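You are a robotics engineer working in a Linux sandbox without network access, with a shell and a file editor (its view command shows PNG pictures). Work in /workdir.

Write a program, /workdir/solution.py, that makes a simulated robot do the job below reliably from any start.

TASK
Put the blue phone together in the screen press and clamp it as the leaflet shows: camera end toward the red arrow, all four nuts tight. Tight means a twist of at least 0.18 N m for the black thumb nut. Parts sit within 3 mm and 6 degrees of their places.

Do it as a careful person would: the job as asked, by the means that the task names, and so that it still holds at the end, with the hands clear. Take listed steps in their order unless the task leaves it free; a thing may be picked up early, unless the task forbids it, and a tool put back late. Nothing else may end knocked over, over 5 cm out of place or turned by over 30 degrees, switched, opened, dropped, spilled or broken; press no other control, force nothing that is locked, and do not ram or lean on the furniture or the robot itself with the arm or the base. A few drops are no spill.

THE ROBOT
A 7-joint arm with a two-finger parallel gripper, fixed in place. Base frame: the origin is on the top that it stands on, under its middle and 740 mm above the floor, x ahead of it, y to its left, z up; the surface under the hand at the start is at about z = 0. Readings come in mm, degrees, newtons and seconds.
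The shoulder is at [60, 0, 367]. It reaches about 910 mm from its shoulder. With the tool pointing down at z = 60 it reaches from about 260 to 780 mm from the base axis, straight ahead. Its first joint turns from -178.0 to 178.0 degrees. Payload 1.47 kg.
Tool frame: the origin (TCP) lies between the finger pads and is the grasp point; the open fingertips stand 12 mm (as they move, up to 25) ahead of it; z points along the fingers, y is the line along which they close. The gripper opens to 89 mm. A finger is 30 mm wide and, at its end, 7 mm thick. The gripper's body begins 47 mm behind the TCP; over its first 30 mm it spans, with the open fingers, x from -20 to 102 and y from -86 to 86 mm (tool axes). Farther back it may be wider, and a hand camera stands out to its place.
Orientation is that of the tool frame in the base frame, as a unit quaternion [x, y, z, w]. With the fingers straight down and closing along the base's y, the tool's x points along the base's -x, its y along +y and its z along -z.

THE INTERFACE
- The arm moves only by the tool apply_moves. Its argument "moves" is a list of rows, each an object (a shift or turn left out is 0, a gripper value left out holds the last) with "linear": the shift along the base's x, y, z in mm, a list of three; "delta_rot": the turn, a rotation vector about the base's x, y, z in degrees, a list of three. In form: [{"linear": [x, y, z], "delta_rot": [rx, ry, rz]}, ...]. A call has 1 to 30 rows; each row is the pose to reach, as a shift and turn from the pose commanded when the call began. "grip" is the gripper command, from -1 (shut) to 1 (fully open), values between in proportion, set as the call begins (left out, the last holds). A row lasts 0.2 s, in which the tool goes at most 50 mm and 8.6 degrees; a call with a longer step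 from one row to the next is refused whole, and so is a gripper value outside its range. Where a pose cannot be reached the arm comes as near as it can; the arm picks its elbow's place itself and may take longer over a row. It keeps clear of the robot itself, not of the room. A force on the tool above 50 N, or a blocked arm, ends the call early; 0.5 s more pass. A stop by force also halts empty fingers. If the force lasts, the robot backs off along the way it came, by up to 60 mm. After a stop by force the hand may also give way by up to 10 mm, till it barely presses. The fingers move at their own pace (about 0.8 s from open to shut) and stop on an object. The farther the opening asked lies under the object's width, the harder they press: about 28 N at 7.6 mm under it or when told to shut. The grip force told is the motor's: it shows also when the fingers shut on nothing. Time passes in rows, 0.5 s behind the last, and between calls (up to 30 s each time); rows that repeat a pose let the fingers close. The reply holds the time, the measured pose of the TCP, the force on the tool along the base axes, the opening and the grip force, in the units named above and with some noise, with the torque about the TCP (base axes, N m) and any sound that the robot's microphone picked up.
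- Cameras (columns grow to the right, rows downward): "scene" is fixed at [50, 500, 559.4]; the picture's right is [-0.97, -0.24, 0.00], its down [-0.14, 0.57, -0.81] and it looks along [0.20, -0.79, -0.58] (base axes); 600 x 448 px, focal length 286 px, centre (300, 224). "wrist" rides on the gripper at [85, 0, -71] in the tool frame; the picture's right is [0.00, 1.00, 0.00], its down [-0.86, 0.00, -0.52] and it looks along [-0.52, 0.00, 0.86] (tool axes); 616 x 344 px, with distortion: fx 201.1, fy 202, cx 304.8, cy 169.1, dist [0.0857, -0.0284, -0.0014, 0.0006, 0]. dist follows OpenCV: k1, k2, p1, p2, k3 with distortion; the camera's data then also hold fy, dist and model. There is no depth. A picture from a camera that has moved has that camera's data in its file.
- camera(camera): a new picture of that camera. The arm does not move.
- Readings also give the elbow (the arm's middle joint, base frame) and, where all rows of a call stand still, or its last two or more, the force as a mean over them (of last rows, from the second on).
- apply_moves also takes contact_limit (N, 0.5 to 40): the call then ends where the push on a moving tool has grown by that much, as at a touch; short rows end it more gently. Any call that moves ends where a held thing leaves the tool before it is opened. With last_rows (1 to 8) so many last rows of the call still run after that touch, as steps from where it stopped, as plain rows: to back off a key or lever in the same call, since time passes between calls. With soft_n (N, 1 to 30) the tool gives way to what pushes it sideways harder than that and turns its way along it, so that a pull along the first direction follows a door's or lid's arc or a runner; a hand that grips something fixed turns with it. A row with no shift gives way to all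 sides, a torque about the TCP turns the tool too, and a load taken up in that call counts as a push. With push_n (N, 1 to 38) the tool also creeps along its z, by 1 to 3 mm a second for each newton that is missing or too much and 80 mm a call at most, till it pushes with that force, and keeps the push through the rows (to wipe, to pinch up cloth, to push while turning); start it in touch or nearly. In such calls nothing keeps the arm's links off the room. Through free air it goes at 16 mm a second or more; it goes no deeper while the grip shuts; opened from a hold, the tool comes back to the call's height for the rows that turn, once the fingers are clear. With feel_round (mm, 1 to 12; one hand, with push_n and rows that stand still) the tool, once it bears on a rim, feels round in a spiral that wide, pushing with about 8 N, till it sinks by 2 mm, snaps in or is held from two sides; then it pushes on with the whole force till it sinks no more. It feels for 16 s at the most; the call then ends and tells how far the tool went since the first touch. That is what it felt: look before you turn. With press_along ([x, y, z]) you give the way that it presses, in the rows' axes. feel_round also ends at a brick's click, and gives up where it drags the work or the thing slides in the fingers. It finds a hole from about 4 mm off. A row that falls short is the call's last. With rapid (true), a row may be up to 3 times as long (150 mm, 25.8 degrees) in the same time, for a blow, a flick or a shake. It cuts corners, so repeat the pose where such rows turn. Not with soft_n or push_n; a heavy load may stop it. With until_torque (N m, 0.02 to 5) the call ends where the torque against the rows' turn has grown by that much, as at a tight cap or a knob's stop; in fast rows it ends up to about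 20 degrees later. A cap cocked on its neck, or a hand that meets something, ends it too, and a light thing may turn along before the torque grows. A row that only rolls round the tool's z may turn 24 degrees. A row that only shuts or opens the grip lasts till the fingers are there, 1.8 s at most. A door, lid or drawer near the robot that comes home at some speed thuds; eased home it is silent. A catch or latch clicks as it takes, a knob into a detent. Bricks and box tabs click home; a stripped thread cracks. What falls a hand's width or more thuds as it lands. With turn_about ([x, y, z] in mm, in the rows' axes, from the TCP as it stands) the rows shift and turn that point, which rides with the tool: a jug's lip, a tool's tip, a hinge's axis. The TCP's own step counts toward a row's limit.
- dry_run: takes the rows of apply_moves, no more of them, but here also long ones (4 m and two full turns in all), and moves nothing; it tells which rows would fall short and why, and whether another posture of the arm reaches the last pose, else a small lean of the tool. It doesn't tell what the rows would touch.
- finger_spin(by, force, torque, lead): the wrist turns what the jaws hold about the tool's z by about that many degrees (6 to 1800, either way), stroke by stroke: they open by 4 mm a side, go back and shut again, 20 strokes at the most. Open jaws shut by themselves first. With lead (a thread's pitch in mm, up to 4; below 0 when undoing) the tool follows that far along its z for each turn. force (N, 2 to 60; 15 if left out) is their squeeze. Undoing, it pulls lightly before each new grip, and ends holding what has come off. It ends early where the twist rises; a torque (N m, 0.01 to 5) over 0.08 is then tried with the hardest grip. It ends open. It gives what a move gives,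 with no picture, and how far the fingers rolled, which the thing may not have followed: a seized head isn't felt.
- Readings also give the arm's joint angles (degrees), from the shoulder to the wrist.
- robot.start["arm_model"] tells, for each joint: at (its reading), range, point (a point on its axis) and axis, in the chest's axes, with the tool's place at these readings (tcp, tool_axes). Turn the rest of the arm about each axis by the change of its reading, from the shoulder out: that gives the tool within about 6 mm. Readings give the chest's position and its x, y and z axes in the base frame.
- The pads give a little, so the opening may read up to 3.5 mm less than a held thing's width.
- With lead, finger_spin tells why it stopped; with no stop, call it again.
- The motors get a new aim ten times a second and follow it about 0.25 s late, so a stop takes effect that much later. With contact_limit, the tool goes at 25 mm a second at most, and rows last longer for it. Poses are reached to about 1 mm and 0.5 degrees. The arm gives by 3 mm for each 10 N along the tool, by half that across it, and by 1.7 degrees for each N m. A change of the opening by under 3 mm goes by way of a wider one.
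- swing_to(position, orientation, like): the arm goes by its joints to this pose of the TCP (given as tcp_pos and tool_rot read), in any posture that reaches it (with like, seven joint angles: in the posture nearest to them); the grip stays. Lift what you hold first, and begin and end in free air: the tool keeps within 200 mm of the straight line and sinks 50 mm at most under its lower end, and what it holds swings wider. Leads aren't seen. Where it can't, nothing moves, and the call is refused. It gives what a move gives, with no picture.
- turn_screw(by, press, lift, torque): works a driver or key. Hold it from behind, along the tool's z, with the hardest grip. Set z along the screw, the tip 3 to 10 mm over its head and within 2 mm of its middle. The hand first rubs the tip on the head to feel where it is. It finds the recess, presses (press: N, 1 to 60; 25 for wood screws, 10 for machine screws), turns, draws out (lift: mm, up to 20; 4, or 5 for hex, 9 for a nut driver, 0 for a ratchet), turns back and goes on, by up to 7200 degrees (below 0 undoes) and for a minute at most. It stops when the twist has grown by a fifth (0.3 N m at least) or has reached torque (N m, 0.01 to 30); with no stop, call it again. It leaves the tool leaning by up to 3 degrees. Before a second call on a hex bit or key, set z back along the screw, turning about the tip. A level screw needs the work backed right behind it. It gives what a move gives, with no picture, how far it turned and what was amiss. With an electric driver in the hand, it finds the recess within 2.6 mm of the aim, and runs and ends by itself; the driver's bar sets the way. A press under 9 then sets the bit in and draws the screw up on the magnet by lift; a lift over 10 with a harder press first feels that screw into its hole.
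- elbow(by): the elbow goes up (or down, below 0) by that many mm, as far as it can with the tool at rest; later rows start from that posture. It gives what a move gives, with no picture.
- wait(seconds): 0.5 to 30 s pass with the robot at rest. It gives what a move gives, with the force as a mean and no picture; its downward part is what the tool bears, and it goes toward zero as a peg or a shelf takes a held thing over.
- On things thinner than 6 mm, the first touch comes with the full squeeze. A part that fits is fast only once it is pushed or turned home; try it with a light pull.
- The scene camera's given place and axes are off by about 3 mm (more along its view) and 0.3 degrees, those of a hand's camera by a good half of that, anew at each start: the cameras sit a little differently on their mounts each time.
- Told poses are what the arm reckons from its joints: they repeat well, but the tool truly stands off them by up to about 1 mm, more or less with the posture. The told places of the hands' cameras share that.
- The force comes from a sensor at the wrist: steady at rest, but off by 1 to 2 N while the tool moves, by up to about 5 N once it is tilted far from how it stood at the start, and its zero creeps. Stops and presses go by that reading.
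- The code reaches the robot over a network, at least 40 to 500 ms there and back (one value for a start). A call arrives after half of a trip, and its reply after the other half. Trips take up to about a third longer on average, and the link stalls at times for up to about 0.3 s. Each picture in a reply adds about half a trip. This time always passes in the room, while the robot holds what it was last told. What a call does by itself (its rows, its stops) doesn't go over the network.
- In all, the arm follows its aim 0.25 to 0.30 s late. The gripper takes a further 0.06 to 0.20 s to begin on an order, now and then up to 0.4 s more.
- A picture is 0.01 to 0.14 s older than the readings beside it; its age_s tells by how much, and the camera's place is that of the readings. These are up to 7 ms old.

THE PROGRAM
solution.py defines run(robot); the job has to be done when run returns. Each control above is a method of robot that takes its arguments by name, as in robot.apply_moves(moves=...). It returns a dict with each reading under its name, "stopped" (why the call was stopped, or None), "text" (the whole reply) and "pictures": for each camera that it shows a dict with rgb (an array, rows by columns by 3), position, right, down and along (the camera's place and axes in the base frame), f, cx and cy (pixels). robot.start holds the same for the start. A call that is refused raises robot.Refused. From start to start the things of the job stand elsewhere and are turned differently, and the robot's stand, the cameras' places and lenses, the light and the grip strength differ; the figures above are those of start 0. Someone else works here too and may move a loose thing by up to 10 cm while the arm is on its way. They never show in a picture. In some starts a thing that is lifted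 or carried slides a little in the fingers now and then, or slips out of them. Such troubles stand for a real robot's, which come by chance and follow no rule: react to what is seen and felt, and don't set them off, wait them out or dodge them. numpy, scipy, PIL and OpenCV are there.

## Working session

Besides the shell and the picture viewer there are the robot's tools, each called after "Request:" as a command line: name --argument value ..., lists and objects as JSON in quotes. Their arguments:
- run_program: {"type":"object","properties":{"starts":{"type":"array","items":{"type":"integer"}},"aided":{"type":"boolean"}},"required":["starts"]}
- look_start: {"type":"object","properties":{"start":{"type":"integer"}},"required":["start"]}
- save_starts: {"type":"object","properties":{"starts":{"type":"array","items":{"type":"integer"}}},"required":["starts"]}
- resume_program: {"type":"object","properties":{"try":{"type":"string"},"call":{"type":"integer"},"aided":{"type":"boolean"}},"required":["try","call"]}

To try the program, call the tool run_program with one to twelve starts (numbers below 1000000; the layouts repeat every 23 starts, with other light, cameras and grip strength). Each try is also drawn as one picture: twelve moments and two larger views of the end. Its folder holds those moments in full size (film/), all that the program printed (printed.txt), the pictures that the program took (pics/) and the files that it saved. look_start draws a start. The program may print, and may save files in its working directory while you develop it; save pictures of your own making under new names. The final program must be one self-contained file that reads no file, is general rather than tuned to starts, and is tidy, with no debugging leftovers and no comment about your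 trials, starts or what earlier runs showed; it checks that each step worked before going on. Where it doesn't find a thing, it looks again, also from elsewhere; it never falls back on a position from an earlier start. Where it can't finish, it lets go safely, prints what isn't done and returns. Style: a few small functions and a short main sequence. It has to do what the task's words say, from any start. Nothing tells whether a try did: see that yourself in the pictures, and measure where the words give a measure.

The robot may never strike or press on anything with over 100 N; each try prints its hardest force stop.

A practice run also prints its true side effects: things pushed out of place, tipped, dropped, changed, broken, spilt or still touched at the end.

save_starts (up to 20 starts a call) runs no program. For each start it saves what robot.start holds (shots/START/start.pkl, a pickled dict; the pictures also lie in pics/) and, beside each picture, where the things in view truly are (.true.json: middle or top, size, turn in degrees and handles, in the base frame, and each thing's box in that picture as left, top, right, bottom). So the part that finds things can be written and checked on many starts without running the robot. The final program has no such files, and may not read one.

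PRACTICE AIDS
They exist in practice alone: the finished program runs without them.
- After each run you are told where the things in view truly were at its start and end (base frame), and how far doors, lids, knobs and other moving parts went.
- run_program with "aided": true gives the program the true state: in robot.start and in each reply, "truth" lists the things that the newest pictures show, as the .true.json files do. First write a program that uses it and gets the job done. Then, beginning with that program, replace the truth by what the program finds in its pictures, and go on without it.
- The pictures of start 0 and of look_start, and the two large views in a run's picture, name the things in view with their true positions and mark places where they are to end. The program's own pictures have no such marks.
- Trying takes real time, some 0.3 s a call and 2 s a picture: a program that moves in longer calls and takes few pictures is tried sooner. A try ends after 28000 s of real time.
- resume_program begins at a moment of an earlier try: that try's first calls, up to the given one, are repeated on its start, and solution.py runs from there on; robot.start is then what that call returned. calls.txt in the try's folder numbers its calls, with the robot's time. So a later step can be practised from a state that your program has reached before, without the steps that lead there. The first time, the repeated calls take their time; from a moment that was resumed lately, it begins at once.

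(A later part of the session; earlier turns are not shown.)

```bash
cd /workdir && ls && wc -l src/*.py && cat src/a_geom.py
```

```text
__pycache__
ba.py
base_probe.py
build.sh
dev.py
ed.py
exp_common.py
lv.py
mont.py
off.py
pics
press.pkl
runs
shots
solution.py
src
start0
t1.py
t2.py
t3.py
t4.py
t5.py
t6.py
t7.py
t8.py
tmp
x_post.py
x_survey.py
  292 src/a_geom.py
  344 src/b_vision.py
  125 src/c_arm.py
  142 src/d_plan.py
   74 src/e_survey.py
  159 src/f_grasp.py
  222 src/g_handle.py
   75 src/z_hooks.py
 1433 total
"""Assembles the blue phone in the screen press and clamps it.

Lengths are mm, angles degrees, poses 4x4 matrices. A part's frame has its origin on its
underside and x toward its camera end; the press's frame has x along the red arrow.
"""
from contextlib import suppress
from copy import copy
from dataclasses import dataclass
from functools import cache, cached_property
from itertools import cycle, islice, product

import cv2
import numpy as np
from scipy.spatial.transform import Rotation


# ---------------------------------------------------------------- poses

def pose(xyz=(0, 0, 0), turn=(0, 0, 0)):
    """Pose (or stack of poses) from a shift and a rotation vector."""
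    T = np.zeros(np.broadcast(xyz, turn).shape[:-1] + (4, 4))
    T[..., :3, :3] = Rotation.from_rotvec(np.array(turn, float), degrees=True).as_matrix()
    T[..., :3, 3] = xyz
    T[..., 3, 3] = 1
    return T


def at(x=0.0, y=0.0, z=0.0, yaw=0.0):
    return pose((x, y, z), (0, 0, yaw))


def carry(T, points):
    return np.asarray(points, float) @ np.swapaxes(T[..., :3, :3], -1, -2) + (
        T[:3, 3] if T.ndim == 2 else T[:, None, :3, 3])


def between(start, goal):
    """The shift and rotation vector, six numbers, that nudge one pose into the other."""
    turn = Rotation.from_matrix(goal[:3, :3] @ start[:3, :3].T)
    return np.r_[(goal - start)[:3, 3], turn.as_rotvec(degrees=True)]


def nudge(T, step):
    """The pose shifted, and turned about its own origin, along the outer frame's axes."""
    step = np.asarray(step, float)
    moved = pose(turn=step[..., 3:]) @ T
    moved[..., :3, 3] = T[:3, 3] + step[..., :3]
    return moved


def wrap(angle):
    return (angle + 180) % 360 - 180


def yaw_of(T):
    return np.degrees(np.arctan2(T[1, 0], T[0, 0]))


def tilt_of(T):
    return np.degrees(np.arccos(min(1.0, abs(T[2, 2]))))


inv, norm = np.linalg.inv, np.linalg.norm
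UP = np.array([0.0, 0.0, 1.0])
DOWN = pose(turn=(180, 0, 0))
SHOULDER = np.array([60.0, 0.0, 367.0])
RANDOM = np.random.default_rng(0)
CORNERS = [(1, 1), (-1, -1), (1, -1), (-1, 1)]


# ---------------------------------------------------------------- shapes

@dataclass
class Slab:
    """An upright prism with rounded corners; without height it is a painted mark."""
    x: float
    y: float
    length: float
    width: float
    radius: float
    foot: float
    top: float
    colour: str = ""

    def outline_distance(self, p):
        qx = abs(p[..., 0] - self.x) - self.length / 2 + self.radius
        qy = abs(p[..., 1] - self.y) - self.width / 2 + self.radius
        return (np.hypot(np.maximum(qx, 0), np.maximum(qy, 0))
                + np.minimum(np.maximum(qx, qy), 0) - self.radius)

    def distance(self, p):
        side = self.outline_distance(p)
        up = np.maximum(p[..., 2] - self.top, self.foot - p[..., 2])
        return (np.hypot(np.maximum(side, 0), np.maximum(up, 0))
                + np.minimum(np.maximum(side, up), 0))

    def outline(self, step):
        """Points round the slab at height zero, and their outward normals."""
        half = np.array([self.length / 2, self.width / 2, 0]) - [self.radius, self.radius, 0]
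        ends = half * np.array([(1, -1, 0), (1, 1, 0), (-1, 1, 0), (-1, -1, 0), (1, -1, 0)])
        centres, angles = [], []
        for k in range(4):
            for t in spread(norm(ends[k + 1] - ends[k]) / step):
                centres.append(ends[k] + t * (ends[k + 1] - ends[k]))
                angles.append(k)
            for t in spread(self.radius * 1.6 / min(step, 2.5)):
                centres.append(ends[k + 1])
                angles.append(k + t)
        angles = np.array(angles) * np.pi / 2
        normals = np.c_[np.cos(angles), np.sin(angles), 0 * angles]
        return np.array(centres) + self.radius * normals + [self.x, self.y, 0], normals

    def hides(self, points, eye):
        rays = eye - points + 1e-9
        low = np.array([self.x - self.length / 2, self.y - self.width / 2, self.foot]) + 0.2
        high = np.array([self.x + self.length / 2, self.y + self.width / 2, self.top]) - 0.2
        cuts = np.array([low - points, high - points]) / rays
        enter, leave = cuts.min(0).max(1).clip(0, 1), cuts.max(0).min(1).clip(0, 1)
        inside = self.outline_distance(points + np.linspace(enter, leave, 5)[..., None] * rays) < -0.15
        return (enter < leave) & inside.any(0) & (self.distance(points) > -0.15)


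def spread(count):
    count = int(np.ceil(count))
    return (np.arange(count) + 0.5) / max(count, 1)


def disc(x, y, diameter, foot, top, colour=""):
    return Slab(x, y, diameter, diameter, diameter / 2, foot, top, colour)


class Shape:
    """A body made of slabs, with the edges and the colours that a camera sees of it."""

    def __init__(self, *slabs, step=2.5, polygon=()):
        self.slabs = slabs
        self.solids = [s for s in slabs if s.top > s.foot]
        self.colours = {s.colour: s.top for s in slabs if s.colour}
        rims = [rim for s in slabs for rim in self._rims(s, step)]
        for a, b in zip(np.array(polygon), np.roll(polygon, -1, 0)):
            points = a + spread(norm(b - a))[1:-1, None] * (b - a)
            normal = np.cross(b - a, [0, 0, 1]) / norm(b - a)
            rims.append((points, normal + 0 * points, np.zeros(len(points), bool)))
        self.rim, self.normal, self.is_foot = map(np.concatenate, zip(*rims))
        self.size, self.extent = norm(self.rim[:, :2], axis=1).max(), norm(self.rim, axis=1).max()

    def _rims(self, slab, step):
        points, normals = slab.outline(step)
        for z in {slab.foot, slab.top}:
            inward = 0 if slab.top == slab.foot else 0.3 if z == slab.foot else -0.3
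            keep = (self.distance(points + 0.3 * normals + [0, 0, z + inward]) > 0) | (inward == 0)
            yield points[keep] + [0, 0, z], normals[keep], np.full(keep.sum(), inward > 0)

    def distance(self, points):
        return np.min([s.distance(points) for s in self.solids], axis=0)

    def outline_distance(self, points):
        return np.min([s.outline_distance(points) for s in self.solids], axis=0)

    def hides(self, points, eye):
        """Which of the points lie behind this shape, seen from the eye (all in its frame)."""
        return np.any([s.hides(points, eye) for s in self.solids], axis=0)

    def edges(self, eye):
        """Points on the edges that show from the eye, and the edges' directions."""
        facing = ((eye - self.rim) * self.normal).sum(1) > 0
        shown = facing | ~self.is_foot
        points, along = [self.rim[shown]], [np.cross([0, 0, 1], self.normal[shown])]
        for s in self.solids:
            away = np.array([s.x - eye[0], s.y - eye[1], 0])
            if s.length == 2 * s.radius and norm(away) > 2 * s.radius:
                sine = s.radius / norm(away)
                for side, t in product((1, -1), spread((s.top - s.foot) / 2.5)):
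                    out = side * np.sqrt(1 - sine ** 2) * away[[1, 0, 2]] * [-1, 1, 0] - away * sine
                    points.append([out * sine + [s.x, s.y, s.foot + t * (s.top - s.foot)]])
                    along.append([[0, 0, side]])
        points, along = np.concatenate(points), np.concatenate(along)
        shown = ~self.hides(points, eye)
        return points[shown], along[shown]

    def pattern(self, colour, points):
        """Seen from above: 1 where the shape has this colour, -1 in a band round that, else 0."""
        sign = np.zeros(points.shape[:-1])
        for s in self.slabs:
            if s.colour == colour:
                sign[s.outline_distance(points) < min(5, s.width / 2)] = -1
        for s in self.slabs:
            inside = s.outline_distance(points) < 0
            sign[inside] = 1 if s.colour == colour else -abs(sign[inside]) * bool(s.colour)
        return sign

    @cached_property
    def spots(self):
        """For each colour, sample points of its pattern with their signs."""
        found = {}
        for colour, z in self.colours.items():
            points = RANDOM.uniform(-1, 1, (40000, 3)) * [self.size + 5, self.size + 5, 0] + [0, 0, z]
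            sign = self.pattern(colour, points)
            keep = np.r_[np.flatnonzero(sign > 0)[:120], np.flatnonzero(sign < 0)[:120]]
            found[colour] = points[keep], sign[keep]
        return found


def balanced(sign):
    """Weights that take the mean over the positive places less the mean over the negative ones."""
    return ((sign > 0) / max(1, (sign > 0).sum()) - (sign < 0) / max(1, (sign < 0).sum())).astype("f4")


@dataclass(eq=False)
class Kind:
    """A sort of thing, and how it is handled."""
    name: str
    shape: Shape
    period: int = 360       # the turn after which it looks the same again
    lookalike: tuple = ()   # turns after which it looks nearly the same
    grips: tuple = ()       # (x, y, direction of the tool's x, width) of the places to take it by
    bite: float = 1.5       # height of the fingertips above its underside when it is held
    top: float = 8          # height at which the gripped faces end
    mouth: float = 34       # height above the bench at which it meets its guides in the press
    rim: float = 0          # height above its seat below which the fingertips cannot go


@dataclass(eq=False)
class Thing:
    kind: Kind
    pose: np.ndarray
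    sureness: float = 0
    placed: bool = False

    def local(self, points):
        return carry(inv(self.pose), points)


def sureness_of(thing):
    return thing.sureness


def apart(thing, other):
    return norm((thing.pose - other.pose)[:2, 3])


def across(width, *places):
    return tuple((x, 0, 0, width) for x in places)


def all_round(width):
    return tuple((0, 0, yaw, width) for yaw in range(0, 180, 15))


PRESS = Kind("press", Shape(
    Slab(0, 0, 204, 112, 6, 0, 12),
    *(disc(a * x, b * y, *size) for a, b in CORNERS for x, y, *size in (
        (52, 35.4, 5, 12, 21), (67, 20.4, 5, 12, 21), (86, 40, 12, 12, 38.5), (86, 40, 6, 38.5, 61.7))),
    step=3, polygon=((80, -11, 12), (98, 0, 12), (80, 11, 12))))
BLOCK = Kind("corner block", Shape(
    Slab(0, 8, 28, 12, 0, 0, 22, "pale"), Slab(8, 0, 12, 28, 0, 0, 22, "pale"),
    disc(-7, 8, 6, 22, 22, "hole"), disc(8, -7, 6, 22, 22, "hole"), step=1.2),
    lookalike=(90, -90, 180), grips=((7, 0, 0, 28), (0, 7, 90, 28)), bite=6, top=22, mouth=21)
PAD = Kind("press pad", Shape(Slab(0, 0, 120, 57, 4, 0, 8, "red")),
           period=180, grips=across(57, 0, 20, -20, 40, -40))
BODY = Kind("phone body", Shape(
    Slab(0, 0, 120, 57, 7, 0, 8, "blue"), Slab(0, 0, 116.4, 53.4, 5.2, 8, 8),
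    Slab(-51, 0, 13, 47, 2, 6, 6, "dark"), Slab(20.3, 0, 2, 53, 0, 6, 6, "dark"),
    disc(50, 16, 9.6, 1.2, 1.2)),
    lookalike=(180,), grips=across(57, 0, 20, -20, 40, -40))
BATTERY = Kind("battery", Shape(
    Slab(0, 0, 62, 46, 1.5, 0, 4.6, "dark"), Slab(28.4, 13.6, 5, 11, 0, 4.6, 4.6, "gold"), step=2),
    lookalike=(180,), grips=across(46, 0, 15, -15) + ((0, 0, 90, 62),), bite=1, top=4.6, mouth=30, rim=7.6)
BOARD = Kind("main board", Shape(
    Slab(0, 0, 36, 51, 4, 0, 1.6, "green"), Slab(-3.5, -7, 24, 27, 1, 1.6, 3.2, "metal"),
    Slab(10, 16.5, 10, 10, 1.5, 1.6, 5), step=2),
    lookalike=(180,), grips=((0, 0, 0, 51), (0, 0, 90, 36)), bite=-1.2, top=1.6, mouth=32, rim=7.6)
SCREEN = Kind("touch screen", Shape(
    Slab(0, 0, 120, 57, 7, 0, 2.4, "pale"), Slab(0, 0, 93.5, 51, 0, 2.4, 2.4, "dark"),
    Slab(51.5, 0, 15, 18, 2, 2.4, 2.4, "red")),
    grips=across(57, 0, 20, -20, 40, -40), bite=-1.5, top=2.4)
PLATE = Kind("press plate", Shape(
    Slab(0, 0, 194, 104, 6, 0, 8, "glass"), Slab(0, 0, 64, 16, 4, 8, 32, "dark"), step=4),
    period=180, grips=across(16, 0), bite=13, top=32, mouth=62)
BUFFER = Kind("buffer", Shape(disc(0, 0, 18, 0, 9, "yellow"), disc(0, 0, 7, 9, 9), step=1),
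              period=0, grips=all_round(18), top=9, mouth=62)
NUT = Kind("thumb nut", Shape(disc(0, 0, 25.7, 0, 14, "dark"), disc(0, 0, 6.6, 14, 14), step=1),
           period=0, grips=all_round(26), bite=3, top=14, mouth=62)
PARTS = (PLATE, SCREEN, PAD, BODY, BATTERY, BOARD, BLOCK, BUFFER, NUT)
LEAFLET = Kind("leaflet", Shape(Slab(0, 0, 420, 300, 0, -1, 0), step=8))
PROP = Kind("leaflet with its prop", Shape(Slab(0, 0, 420, 300, 0, -100, 0), step=20))
WALL = Kind("unseen space behind the leaflets", Shape(Slab(0, 90, 4000, 100, 0, 0, 1000), step=200))
STAND = Kind("robot's stand", Shape(Slab(0, 32, 282, 368, 0, 0, 101), disc(-105, 165, 70, 101, 900), step=20))
TIGHT = 0.25    # N m; the nuts need 0.18
LYING, LEANING = (3, 3, 0.6, 0.1, 0.1, 5), (3, 3, 5, 10, 10, 4)     # doubts about a rough pose
STAND_OFF = at(z=-35)
SURE = 0.48     # sureness from which a sighting counts as a part
```

```bash
cd /workdir && cat src/b_vision.py
```

```text
# ---------------------------------------------------------------- seeing

def ramp(value, low, high):
    return np.clip((value - low) / (high - low), 0, 1)


def sample(image, pixels, how=cv2.INTER_LINEAR):
    grid = pixels.astype("f4").reshape(-1, pixels.shape[-2], 2)
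    return cv2.remap(image, grid, None, how).reshape(pixels.shape[:-1] + image.shape[2:])


def tip_depth(opening):
    """How far the fingertips stand ahead of the TCP; they swing on 55 mm links."""
    return np.sqrt(55 ** 2 - (opening / 2 - 9) ** 2) - 30


def camera_pose(picture):
    T = np.eye(4)
    axes = np.array([picture["right"], picture["down"], picture["along"]]).T
    T[:3, :3], T[:3, 3] = Rotation.from_matrix(axes).as_matrix(), picture["position"]
    return T


def in_sight(points, eye, others):
    """Which of the points none of the other things hides from the eye."""
    shown, rays = np.ones(len(points), bool), (points - eye) / norm(points - eye, axis=1, keepdims=True)
    for other in others:
        shape, offset = other.kind.shape, other.pose[:3, 3] - eye
        near = shown & (offset @ offset - (rays @ offset) ** 2 < shape.extent ** 2)
        if near.any():
            shown[near] = ~shape.hides(other.local(points[near]), other.local(eye))
    return shown


class View:
    """A picture with its camera's pose, which is hand @ mount."""

    def __init__(self, picture, hand, mount, opening=None):
        self.rgb, self.hand, self.mount = np.asarray(picture["rgb"], "f4"), hand, mount
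        self.focal = np.array([picture["f"], picture.get("fy", picture["f"])])
        self.centre = np.array([picture["cx"], picture["cy"]]) - 0.5
        self.lens = picture.get("dist", [0] * 5)
        self.clear = np.zeros(self.rgb.shape[:2], "f4")
        self.clear[2:-2, 2:-2] = 1
        if opening is not None:
            self._blank_gripper(opening)

    def _blank_gripper(self, opening):
        parts = [[(15.5, -0.6, 7.6, 0.6), (15.5, -0.6, 7.6, -18)],
                 [(15.5, -0.6, 12, -15), (15.5, -0.6, 12, -38)],
                 [(16, -0.6, 18, -37), (16, -0.6, 22, -50)],
                 [(12, -3, 20, -42), (12, -12, 60, -72)]]
        for part, side in product(parts, (1, -1)):
            corners = [(s * x, side * (opening / 2 + y), tip_depth(opening) + z)
                       for x, *span, z in part for y in span for s in (1, -1)]
            hull = cv2.convexHull(self.project(carry(self.hand, corners)).round().astype("i4"))
            cv2.fillConvexPoly(self.clear, hull, 0)
        self.clear[int(self.project(carry(self.hand, (22, 0, -45)))[1]):] = 0

    @property
    def pose(self):
        return self.hand @ self.mount

    @property
    def eye(self):
        return self.pose[:3, 3]

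    def project(self, points):
        p = (points - self.eye) @ self.pose[:3, :3]
        x, y = np.moveaxis(p[..., :2] / np.maximum(p[..., 2:], 1), -1, 0).clip(-9, 9)
        k1, k2, p1, p2, k3 = self.lens
        r = np.minimum(x * x + y * y, 3.4)
        gain = 1 + r * (k1 + r * (k2 + r * k3))
        bent = [x * gain + 2 * p1 * x * y + p2 * (r + 2 * x * x),
                y * gain + 2 * p2 * x * y + p1 * (r + 2 * y * y)]
        return np.stack(bent, -1) * self.focal + self.centre

    def on_level(self, pixels, z):
        """Where the rays through these pixels meet the level plane at z."""
        bent = ((pixels - self.centre) / self.focal).reshape(-1, 1, 2)
        rays = cv2.undistortPoints(bent, np.eye(3), np.array(self.lens, float))[:, 0]
        rays = np.c_[rays, np.ones(len(rays))] @ self.pose[:3, :3].T
        return self.eye + rays * (z - self.eye[2]) / rays[:, 2:]

    def shows(self, points, others=()):
        shown = sample(self.clear, self.project(points)) > 0.99
        shown[shown] = in_sight(points[shown], self.eye, others)
        return shown

    @cached_property
    def smooth(self):
        return cv2.GaussianBlur(self.rgb, (0, 0), 0.6)

    @cached_property
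    def maps(self):
        """How well each pixel fits each colour, judged against the grey of the bench top."""
        logs = np.log(self.smooth + 10)
        warmth, light = logs[..., 0] - logs[..., 2], logs.mean(2)
        lit = (self.clear > 0) & (light > np.percentile(light[self.clear > 0], 80) - 0.5)
        grey = lit & (abs(warmth - np.percentile(warmth[lit], 30)) < 0.05)
        red, green, blue = np.moveaxis(logs - np.median(logs[grey], 0), 2, 0)
        light, a, b = (red + green + blue) / 3, red - green, green - blue
        plain = ramp(np.hypot(a, b), 0.32, 0.2)
        around = cv2.medianBlur((light[::3, ::3] * 80 + 170).clip(0, 255).astype("u1"), 27)
        around = (cv2.resize(around, light.shape[::-1]).astype("f4") - 170) / 80
        pits = cv2.morphologyEx(light, cv2.MORPH_BLACKHAT, cv2.getStructuringElement(cv2.MORPH_ELLIPSE, (17, 17)))
        slope = np.hypot(*(norm(cv2.Sobel(logs, -1, *axis), axis=2) for axis in ((1, 0), (0, 1)))) / 8
        maps = dict(
            red=ramp(a, 0.35, 0.6) * ramp(b, 0.7, 0.45),
            yellow=ramp(b, 0.45, 0.75) * ramp(a, 0.45, 0.3),
            gold=ramp(b, 0.12, 0.25) * ramp(a, 0.45, 0.3) * ramp(a, 0, 0.06),
            blue=ramp(a + b, -0.2, -0.45) * ramp(b, -0.05, -0.15),
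            green=ramp(a, -0.12, -0.25) * ramp(b, 0.03, 0.12),
            glass=ramp(b - a, 0.02, 0.06) * ramp(a, -0.01, -0.05) * plain,
            dark=ramp(light, -0.4, -0.7) * plain,
            metal=ramp(light, -0.7, -0.4) * plain,
            pale=ramp(light - np.maximum(around, -0.3), 0.03, 0.18) * plain,
            hole=ramp(pits, 0.15, 0.5),
            bare=ramp(abs(light + 0.1), 0.4, 0.3) * ramp(np.hypot(a, b), 0.1, 0.07),
            edge=cv2.GaussianBlur(slope / (slope + 0.08), (0, 0), 0.7))
        return {name: (image * self.clear).astype("f4") for name, image in maps.items()}

    def find_edges(self, points, along, window):
        """For each point: the nearest strong edge's pixel, the normal there, and a weight."""
        pixels = self.project(points)
        tangent = self.project(points + along) - pixels
        tangent /= norm(tangent, axis=1, keepdims=True) + 1e-9
        normal = tangent[:, ::-1] * [1, -1]
        offsets = np.arange(-window - 1.5, window + 1.6, 0.5)
        line = pixels[:, None] + offsets[:, None] * normal[:, None]
        profile = np.mean([sample(self.smooth, line + k * tangent[:, None], cv2.INTER_CUBIC) for k in (-1, 0, 1)], 0)
        slope = norm(profile[:, 2:] - profile[:, :-2], axis=2)
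        before, peak, after, offsets = slope[:, :-2], slope[:, 1:-1], slope[:, 2:], offsets[2:-2]
        merit = ((peak >= before) & (peak >= after)) * np.sqrt(peak) * np.exp(-(offsets / window) ** 2)
        merit *= sample(self.clear, line[:, 2:-2]) > 0.99
        best = np.arange(len(points)), merit.argmax(1)
        bend = np.minimum(before[best] - 2 * peak[best] + after[best], -1e-6)
        shift = offsets[best[1]] + np.clip((before[best] - after[best]) / bend / 4, -0.3, 0.3)
        return pixels + shift[:, None] * normal, normal, ramp(peak[best], 3, 16) * (merit[best] > 0)


def seen_edges(thing, view, others):
    points, along = thing.kind.shape.edges(thing.local(view.eye))
    shown = view.shows(carry(thing.pose, points), others)
    return points[shown], along[shown]


def edge_equations(thing, view, others, window):
    """Pixel errors of the model's edges, their weights, and how they change per mm along each axis."""
    points, along = seen_edges(thing, view, others)
    points = carry(thing.pose, points)
    if not len(points):
        return points, np.zeros(0), np.zeros(0), points
    found, normal, weight = view.find_edges(points, along @ thing.pose[:3, :3].T, window)
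    pixels = view.project(points)
    slope = np.array([((view.project(points + axis) - pixels) * normal).sum(1) for axis in np.eye(3) / 10]).T
    error = ((found - pixels) * normal).sum(1)
    return points, error, weight / (1 + (error / (0.4 * window)) ** 2), 10 * slope


def fit_edges(thing, views, doubt, others=(), prior=None, windows=(2.5, 2, 1.5, 1.5, 1, 1, 1)):
    """Pulls the thing's pose onto the edges in the views; returns the share of its edges found."""
    prior, stiffness = thing.pose if prior is None else prior, 1 / np.square(doubt)
    for window in windows:
        equations = [edge_equations(thing, view, others, window) for view in views]
        points, error, weight, slope = map(np.concatenate, zip(*equations))
        J = np.c_[slope, np.radians(np.cross(points - thing.pose[:3, 3], slope))]
        off = between(prior, thing.pose)
        step = np.linalg.solve(J.T * weight @ J + np.diag(stiffness), J.T @ (weight * error) - stiffness * off)
        thing.pose = nudge(thing.pose, step)
    return ramp(weight, 0.05, 0.45).sum() / max(len(weight), 30)


def colour_probes(thing, view, others):
    """For each colour of the thing, the points to test in this view and their weights."""
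    shape, eye = thing.kind.shape, thing.local(view.eye)
    for colour, (points, sign) in shape.spots.items():
        keep = view.shows(carry(thing.pose, points), others)
        for s in shape.solids:
            if s.colour == colour:
                keep &= ~s.hides(eye + 1.5 * (points - eye), eye) | (s.outline_distance(points) < 0)
        if (sign[keep] > 0).sum() > 10:
            yield colour, points[keep], balanced(sign[keep])


def likeness(thing, views, others=()):
    """From 0 to 1: how well the colours of the thing show where its pose says they should."""
    scores = {}
    for view in views:
        for colour, points, weights in colour_probes(thing, view, others):
            score = sample(view.maps[colour], view.project(carry(thing.pose, points))) @ weights
            scores.setdefault(colour, []).append(score)
    means = [max(np.mean(s), 0.2 if colour == "pale" else 0.03) for colour, s in scores.items()]
    return float(np.exp(np.mean(np.log(means)))) if means else 0.0


def search_pose(thing, views, doubt, others=(), ignore=""):
    """Moves the thing to the pose nearby that fits colours and edges best (cross-entropy search)."""
    probes = []
    for view in views:
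        colours = [p for p in colour_probes(thing, view, others) if p[0] != ignore]
        probes += [(view, colour, points, weights / len(colours)) for colour, points, weights in colours]
        points = seen_edges(thing, view, others)[0]
        if len(points):
            probes.append((view, "edge", points, np.full(len(points), 1.5 / max(len(points), 30))))
    mean, cover = np.zeros(6), np.eye(6)
    for count in (900, 400, 300, 200, 200, 200, 200):
        steps = RANDOM.multivariate_normal(mean, cover, count)
        poses = nudge(thing.pose, steps * doubt)
        score = -0.01 * (steps ** 2).sum(1)
        for view, name, points, weights in probes:
            score += sample(view.maps[name], view.project(carry(poses, points))) @ weights / len(views)
        best = steps[np.argsort(-score)[:25]]
        mean, cover = best[:8].mean(0), 0.8 * np.cov(best.T) + 0.2 * cover
    thing.pose = nudge(thing.pose, mean * doubt)


def mosaic(views, name, grid, others=()):
    """A colour map laid out on a grid of points, each taken from the views most nearly above it."""
    total, weights = np.zeros(grid.shape[:2]), np.zeros(grid.shape[:2])
    for view in views:
        rays = view.eye - grid
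        weight = (rays[..., 2] / norm(rays, axis=2)) ** 24 * view.shows(grid, others)
        total += weight * sample(view.maps[name], view.project(grid))
        weights += weight
    return (total / (weights + 1e-12)).astype("f4")


def square_grid(half, step):
    line = np.arange(-(half // step), half // step + 1) * step
    return np.stack([*np.meshgrid(line, line), np.zeros((len(line),) * 2)], -1)


def spot(kind, views, middle, half, others=()):
    """Rough poses of the likeliest things of this kind lying flat in a square round the middle."""
    shape = kind.shape
    step = 1.25 if shape.size < 25 else 2.0
    grid, patch = square_grid(half + shape.size, step) + middle, square_grid(shape.size + 6, step)
    maps = {c: mosaic(views, c, grid + [0, 0, z], others) for c, z in shape.colours.items()}
    best, turn = np.zeros(grid.shape[:2], "f4"), np.zeros(grid.shape[:2])
    for yaw in range(0, kind.period or 1, 5 if shape.size > 50 else 12):
        local = carry(at(yaw=-yaw), patch)
        score = np.prod([np.maximum(cv2.filter2D(image, -1, balanced(shape.pattern(c, local))), 0.04)
                         for c, image in maps.items()], 0)
        turn[score > best], best = yaw, np.maximum(best, score)
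    for _ in range(6 if shape.size < 25 else 3):
        cell = np.unravel_index(best.argmax(), best.shape)
        if best[cell] ** (1 / len(maps)) < 0.17:
            return
        yield Thing(kind, at(*grid[cell], turn[cell]))
        cv2.circle(best, (int(cell[1]), int(cell[0])), int(min(shape.size + 4, 40) / step), 0, -1)


def refine(thing, views, doubt, others):
    """A copy of the thing, moved within the doubt to where it fits the views best."""
    guess, doubt = copy(thing), np.array([*doubt[:5], doubt[5] if thing.kind.period else 0.01])
    search_pose(guess, views, doubt, others)
    edges = fit_edges(guess, views, doubt / 2, others, prior=thing.pose)
    sunk = -carry(guess.pose, guess.kind.shape.rim)[:, 2].min()
    guess.sureness = np.sqrt(edges * likeness(guess, views, others)) - 0.1 * ramp(sunk, 1.5, 5)
    return guess


def measure(thing, views, others=(), level=0):
    """Turns a rough pose into an exact one, flat at that level unless the views say otherwise.

    Returns how sure that is, from 0 to 1.
    """
    top = carry(thing.pose, thing.kind.shape.slabs[0].top * UP)
    flat = at(*top[:2], level, yaw_of(thing.pose))
    best = refine(Thing(thing.kind, flat), views, LYING, others)
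    for turn in thing.kind.lookalike:
        if 0.2 < best.sureness < 0.8:
            best = max(best, refine(Thing(thing.kind, flat @ at(yaw=turn)), views, LYING, others), key=sureness_of)
    for start in (best, thing):
        free = refine(start, views, LEANING, others) if start.sureness > 0.2 and best.sureness < 0.88 else best
        if free.sureness > best.sureness + 0.05:
            best = free
    thing.pose, thing.sureness = best.pose, best.sureness
    return thing.sureness


def spot_press(view):
    """(Score, pose) for each red speck that may be the arrow on the press's plain metal base."""
    _, _, stats, middles = cv2.connectedComponentsWithStats((view.maps["red"] > 0.3).astype("u1"))
    logs, line = np.log(view.rgb + 10), np.linspace(-1, 1, 25)
    for middle, area in zip(middles[1:], stats[1:, 4]):
        arrow, right, below = view.on_level(middle + [(0, 0), (1, 0), (0, 1)], 12)
        if not 50 < area * norm(np.cross(right - arrow, below - arrow)) < 350 or norm(arrow) > 900:
            continue
        poses = pose(arrow, np.arange(0, 360, 1.5)[:, None] * [0, 0, 1]) @ at(-86, 0, -12)

        def colours(x, y):
            points = np.stack(np.broadcast_arrays(x, y, 12), -1).reshape(-1, 3)
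            return sample(logs, view.project(carry(poses, points)))

        steps = [colours(90 * line, s * 53) - colours(90 * line, s * 59) for s in (1, -1)]
        steps += [colours(s * 99, 45 * line) - colours(s * 105, 45 * line) for s in (1, -1)]
        face = colours(np.linspace(-90, 65, 20)[:, None], np.linspace(-48, 48, 10))
        tint, light = face - face.mean(2, keepdims=True), face.mean(2)
        score = (ramp(norm(steps, axis=3), 0, 0.25).mean((0, 2))
                 - 8 * norm(tint - np.median(tint, 1)[:, None], axis=2).mean(1)
                 - 3 * abs(light[:, 10:] - light[:, :-10]).mean(1))
        yield score.max(), poses[score.argmax()]


def spot_leaflets(press, views):
    """The leaflets propped up behind the press: busy sheets with a sharp outline and a plain surround."""
    rim, out = LEAFLET.shape.slabs[0].outline(24)
    feet = np.array(list(product(range(-800, 400, 5), range(120, 400, 4), [0])))
    poses = press.pose @ pose(feet, (60, 0, 0)) @ at(y=150)
    total, count = 0, 30
    for view in views:
        face, edge, near, far = (view.project(carry(poses, ring))
                                 for ring in (0.8 * rim, rim, rim + 7 * out, rim + 20 * out))
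        shown = (sample(view.clear, edge) > 0.99) & (sample(view.clear, far) > 0.99)
        score = [sample(view.maps["edge"], ring) * shown for ring in (face, edge, near, far)]
        total, count = total + np.sum(score, 2).T @ [0.3, 1, -0.9, -0.4], count + shown.sum(1)
    score = total / count
    for _ in range(2):
        leaflet = Thing(LEAFLET, poses[score.argmax()], sureness=score.max())
        fit_edges(leaflet, views, [8, 8, 0.3, 0.1, 0.1, 1], windows=(4, 3, 2, 2))
        yield leaflet
        score[abs(feet[:, 0] - feet[score.argmax(), 0]) < 440] = -1


def calibrate(press, views):
    """Fits the press's pose and the camera's place on the hand together; returns the latter."""
    stiffness, moved = 1 / np.square([50, 50, 0.01, 0.02, 0.02, 20, 2, 2, 3, 0.2, 0.2, 0.2]), np.zeros(12)
    for window in (6, 5, 4, 3, 3, 2, 2, 1.5, 1.5, 1, 1):
        normal, pull = np.diag(stiffness), -stiffness * moved
        for view in views:
            points, error, weight, slope = edge_equations(press, view, (), window)
            levers = [np.radians(np.cross(points - origin, slope)) for origin in (press.pose[:3, 3], view.eye)]
            J = np.c_[slope, levers[0], -slope @ view.hand[:3, :3], -levers[1] @ view.hand[:3, :3]]
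            normal, pull = normal + J.T * weight @ J, pull + J.T @ (weight * error)
        step = np.linalg.solve(normal, pull)
        moved += step
        press.pose = nudge(press.pose, step[:6])
        for view in views:
            view.mount = nudge(view.mount, step[6:])
    return views[0].mount
```

```bash
cd /workdir && cat src/c_arm.py src/d_plan.py
```

```text
# ---------------------------------------------------------------- the arm

class Setback(Exception):
    """A step did not work out; it may be tried again after a fresh look."""


def to_polar(hand):
    """Radius and azimuth about the first joint, height, roll of the wrist, and two angles of lean."""
    x, y, _ = hand[:3, 3] - SHOULDER
    azimuth = np.degrees(np.arctan2(y, x))
    turn = Rotation.from_matrix((at(yaw=-azimuth) @ hand @ DOWN)[:3, :3])
    return np.r_[np.hypot(x, y), azimuth, hand[2, 3], turn.as_euler("zyx", degrees=True)]


def from_polar(polar):
    polar = np.asarray(polar, float)
    turn = Rotation.from_euler("zyx", polar[..., 3:], degrees=True).as_rotvec(degrees=True)
    return pose(SHOULDER * [1, 1, 0], polar[..., 1:2] * UP) @ pose(polar[..., :3] * [1, 0, 1], turn) @ DOWN


def line(start, goal, step):
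    """Poses along the straight way, at most one step apart."""
    change = between(start, goal)
    count = int(max(norm(change[:3]) / step, norm(change[3:]) / 7)) + 1
    return nudge(start, np.linspace(0, 1, count + 1)[1:, None] * change)


def arc(start, goal, step):
    """Poses along the way round the first joint, which keeps the wrist within its range."""
    a, b = to_polar(start), to_polar(goal)
    change = b - a
    length = norm(change[:3] * [1, np.radians(max(a[0], b[0])), 1])
    turn = abs(change[1] + change[3]) + norm(change[4:]) + 0.7 * abs(change[1])
    return from_polar(np.linspace(a, b, int(max(length, 5 * turn) / step) + 2)[1:])


def wrist_of(hands):
    """Where the arm's wrist lies for these poses of the hand."""
    axis = hands[..., :3, 2]
    flange = hands[..., :3, 3] - 247 * axis
    back = np.cross(axis, np.cross(SHOULDER - flange, axis))
    return flange + 76 * back / norm(back, axis=-1, keepdims=True)


def stretch(hands):
    return norm(wrist_of(hands) - SHOULDER, axis=-1)


def wrist_roll(hands):
    """About how far the last joint stands from the middle of its range; a sideways lean adds to it."""
    out, camera_side, axis = (v[:, 0] + 1j * v[:, 1] for v in (wrist_of(hands) - SHOULDER, hands[..., 0], hands[..., 2]))
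    roll = np.angle(camera_side / out, deg=True)
    return np.maximum(abs(roll), abs(roll + 100 * (axis * abs(out) / out).imag))


def in_reach(hands):
    """Whether the arm is long enough, its last joint within range, and the hand clear of its column."""
    corners = carry(hands, [(0, 0, -247), (0, 30, -70), (0, -30, -70), (70, 0, -83)]) - SHOULDER
    return ((stretch(hands) > 112) & (stretch(hands) < 644) & (wrist_roll(hands) < 160)
            & (norm(corners[..., :2], axis=2) > 125).all(1))


class Arm:
    """The robot's controls in terms of poses."""

    def __init__(self, robot):
        self.robot = robot
        self.load = self.hold = self.lost = None    # the part held, its pose in the hand, a part that fell
        self.note(robot.start)
        self.mount = inv(self.hand) @ camera_pose(robot.start["pictures"]["wrist"])

    def note(self, reply, aim=None):
        self.hand = pose(reply["tcp_pos"], Rotation.from_quat(reply["tool_rot"]).as_rotvec(degrees=True))
        self.opening, self.force, self.stopped = reply["opening"], np.array(reply["wrist_force"]), reply["stopped"]
        self.elbow = np.array(reply["elbow"])
        self.arrived = not (aim is None or self.stopped or "commanded pose" in reply["text"]
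                            or norm(between(self.hand, aim)) > 4)
        self.aim = aim if self.arrived else self.hand
        if self.load:
            self.load.pose = self.hand @ self.hold
            if reply["finger_force"] < 3 or "left" in (self.stopped or ""):
                self.load, self.lost = None, self.load
                raise Setback(f"the {self.lost.kind.name} slipped out of the fingers")

    def rows(self, poses):
        changes = [between(self.aim, goal).tolist() for goal in poses]
        return [{"linear": change[:3], "delta_rot": change[3:]} for change in changes]

    def can_follow(self, poses):
        return self.robot.dry_run(moves=self.rows(poses))["text"].startswith("every row is in reach")

    def follow(self, poses, **options):
        """Goes through the poses; returns whether it got to the end."""
        for k in range(0, len(poses), 30):
            part = poses[k:k + 30]
            self.note(self.robot.apply_moves(moves=self.rows(part), **options), part[-1])
            if not self.arrived:
                return False
        return True

    def move(self, goal, step=20, **options):
        return self.follow(line(self.aim, goal, step), **options)

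    def settle(self, goal, within=(0.35, 0.35, 0.35)):
        """Goes to a pose nearby, and again until the hand reads close to it along each of its axes."""
        for attempt in range(8):
            if (abs(carry(inv(goal), self.hand[:3, 3])) < within).all():
                return
            self.move(goal @ at(z=0.05 * (-1) ** attempt))

    def lift_elbow(self):
        """Brings the elbow back up when it has wandered to one side."""
        sideways = np.cross(UP, wrist_of(self.hand) - SHOULDER)
        if abs((self.elbow - SHOULDER) @ sideways) > 70 * norm(sideways):
            with suppress(self.robot.Refused):
                self.note(self.robot.elbow(by=200), self.aim)

    def set_fingers(self, opening):
        self.follow([self.aim] * 3, grip=float(np.clip(opening / 44.5 - 1, -1, 1)))

    def look(self):
        picture = self.robot.camera(camera="wrist")["pictures"]["wrist"]
        return View(picture, self.hand, self.mount, self.opening)


# ---------------------------------------------------------------- finding a way

class Bench:
    """What is known of the bench: fixed things, parts, and a map of whatever else covers it."""
    CELL, HALF = 4, 600

    def __init__(self, press, leaflets):
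        self.press, self.things, self.failed_grasps = press, [], []
        wall = Thing(WALL, at(*carry(leaflets[0].pose, (0, 150, 0))[:2], yaw=yaw_of(press.pose)))
        self.screens = [Thing(STAND, at()), wall] + [Thing(PROP, leaflet.pose) for leaflet in leaflets]
        self.fixed = [press] + self.screens
        self.grid = square_grid(self.HALF, self.CELL) + press.pose[:3, 3]
        self.clutter = self.bulky = np.zeros(self.grid.shape[:2], "f4")

    def besides(self, *these):
        return [thing for thing in self.fixed + self.things if thing not in these]

    def loose(self, kind=None):
        return [thing for thing in self.things if not thing.placed and kind in (None, thing.kind)]

    def admit(self, thing):
        """Notes a sighting, unless a surer one explains the same patch."""
        rivals = [other for other in self.things if same_patch(thing, other) or same_patch(other, thing)]
        if thing.sureness > SURE and all(thing.sureness > r.sureness and not r.placed for r in rivals):
            self.things = [other for other in self.things if other not in rivals] + [thing]

    def map_clutter(self, views):
        self.clutter = 1 - mosaic(views, "bare", self.grid, self.fixed)
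        for thing in self.things + [self.press]:
            self.clutter[thing.kind.shape.outline_distance(thing.local(self.grid)) < 4] = 0
        cores = cv2.erode(cv2.blur(self.clutter, (3, 3)), np.ones((9, 9)))
        self.bulky = cv2.dilate(cores, np.ones((17, 17)))

    def read(self, chart, points):
        return sample(chart, (points - self.grid[0, 0])[..., :2] / self.CELL)


def hand_balls(opening):
    """The hand as balls (x, y, z, radius) in the tool frame; the large ones include a margin."""
    y, tip = opening / 2, tip_depth(opening)
    side = [(x, y + 3.5, tip - up, 3.5) for up in (3, 10) for x in (-12, -6, 0, 6, 12)]
    side += [(x, y + 6, tip - up, 6) for up in (21, 31) for x in (-10, 0, 10)]
    side += [(-6, y + 10, tip - 45, 12), (6, y + 10, tip - 45, 12), (0, y + 18, tip - 60, 18),
             (0, y + 25, tip - 80, 22), (0, 15, -70, 26), (0, 38, -70, 26), (0, 22, -100, 42),
             (0, 22, -135, 42), (0, 45, -163, 22)]
    middle = [(-32, 0, -100, 28), (93, 0, -83, 25), (62, 0, -104, 22),
              (0, 0, -175, 46), (0, 0, -215, 46), (0, 0, -255, 55)]
    return np.array([np.multiply(ball, (1, s, 1, 1)) for ball in side for s in (1, -1)] + middle)


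def body_balls(arm):
    """The hand as it is now, with what it holds."""
    if not arm.load:
        return hand_balls(arm.opening)
    rim = arm.load.kind.shape.rim
    rim = carry(arm.hold, rim[::len(rim) // 70 + 1])
    return np.r_[hand_balls(arm.opening), np.c_[rim, np.ones(len(rim))]]


def room(hands, balls, obstacles):
    """For each pose of the hand, the least gap between the obstacles and the balls or the forearm."""
    wrist = wrist_of(hands)[:, None]
    forearm = wrist + np.array([[0], [0.12], [0.25]]) * (SHOULDER + 120 * UP - wrist)
    centres = np.concatenate([carry(hands, balls[:, :3]), forearm], 1)
    radii = np.broadcast_to(np.r_[balls[:, 3], 70, 65, 65], centres.shape[:2])
    gaps = np.where(radii > 10, centres[..., 2] - radii, 30)
    for thing in obstacles:
        near = np.square(centres - thing.pose[:3, 3]).sum(2) < (radii + thing.kind.shape.extent + 25) ** 2
        if near.any():
            gaps[near] = np.minimum(gaps[near], thing.kind.shape.distance(thing.local(centres[near])) - radii[near])
    return gaps.min(1)


def routes(arm, bench, goal):
    """Clear ways to the goal, the lowest first: straight out, round the first joint, straight in."""
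    balls, obstacles = body_balls(arm), bench.besides(arm.load)
    margin, floor = (7, 18) if arm.load else (12, 42)

    def in_open_air(hands):
        centres = carry(hands, balls[:, :3])
        least = np.where(bench.read(bench.bulky, centres) > 0.6, 85, floor)
        return ((centres[..., 2] - balls[:, 3] > least).all() and in_reach(hands).all()
                and room(hands, balls, obstacles).min() > margin)

    def exits(hand):
        least, found = min(room(hand[None], balls, obstacles)[0], 3) - 1, {}
        inward = (SHOULDER - hand[:3, 3]) / norm(SHOULDER - hand[:3, 3])
        outward = carry(at(yaw=to_polar(hand)[1]), (0.6, 0, 0.8))
        ways = (UP, -hand[:3, 2], inward if stretch(hand) > 220 else outward)
        for length, way in product((0, 15, 30, 50, 80, 120, 180, 260, 340), ways):
            leg = line(hand, nudge(hand, [*(length * way), 0, 0, 0]), 10)
            if in_open_air(leg[-1:]) and room(leg, balls, obstacles).min() > least:
                found[tuple((length * way / 5).round())] = length * (2 - way[2]), leg[-1]
        return found.values()

    for (_, out), (_, into) in sorted(product(exits(arm.aim), exits(goal)), key=lambda p: p[0][0] + p[1][0]):
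        if in_open_air(arc(out, into, 10)):
            step = 30 if arm.load else 38
            yield np.concatenate([line(arm.aim, out, 25), [out], arc(out, into, step), [into], line(into, goal, 20)])


def travel(arm, bench, goals, lower=0, then=np.eye(4)):
    """Goes through free air to the first goal that it can get to and go on from; returns it, or None."""
    for goal in goals:
        for route in islice(routes(arm, bench, goal), 0, 11, 5):
            if arm.can_follow([*route[::-max(3, len(route) // 20)][::-1], at(z=-lower) @ goal @ then]):
                if not arm.follow([*route, goal]):
                    raise Setback(f"the arm did not arrive: {arm.stopped}")
                arm.lift_elbow()
                return goal
    return None


def viewpoints(arm, bench, target, distance, roll):
    """Poses of the hand from which the camera sees the target from above, the best first."""
    azimuth = to_polar(at(*target) @ DOWN)[1]
    wish, leeway = np.array([0, -14, roll, 0, -0.3]), np.array([12, 10, 50, 0.2, 0.12])
    drawn = wish + leeway * RANDOM.normal(size=(1000, 5)) * np.linspace(0.1, 2.5, 1000)[:, None]
    drawn = drawn[(abs(drawn[:, 3:] - wish[3:]) < (0.7, 0.28)).all(1)]
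    turns = Rotation.from_euler("xyz", drawn[:, :3] + [0, 0, azimuth], degrees=True)
    hands = pose(turn=turns.as_rotvec(degrees=True)) @ DOWN
    cameras = hands @ arm.mount
    rays = np.einsum("nij,nj->ni", cameras[:, :3, :3], np.c_[drawn[:, 3:], np.ones(len(drawn))])
    rays /= norm(rays, axis=1, keepdims=True)
    eyes = target - distance * rays
    hands[:, :3, 3] = eyes - cameras[:, :3, 3]
    cost = np.square((drawn - wish) / leeway).sum(1) + np.square(rays[:, :2] / 0.2).sum(1)
    cost += 12 * ramp(norm((wrist_of(hands) - SHOULDER)[:, :2], axis=1), 190, 120)
    free = (in_reach(hands) & (wrist_roll(hands) < 140) & (hands[:, 2, 3] > 65)
            & (room(hands, hand_balls(89), bench.besides()) > 14))
    order = [k for k in np.argsort(cost) if free[k]]
    return list(islice((hands[k] for k in order if in_sight(target[None], eyes[k], bench.screens)[0]), 0, 60, 12))


def look_at(arm, bench, target, distance, roll=0):
    if travel(arm, bench, viewpoints(arm, bench, target, distance, roll)) is None:
        raise Setback("no place to look from")
    if arm.opening < 85:
        arm.set_fingers(89)
    return arm.look()
```

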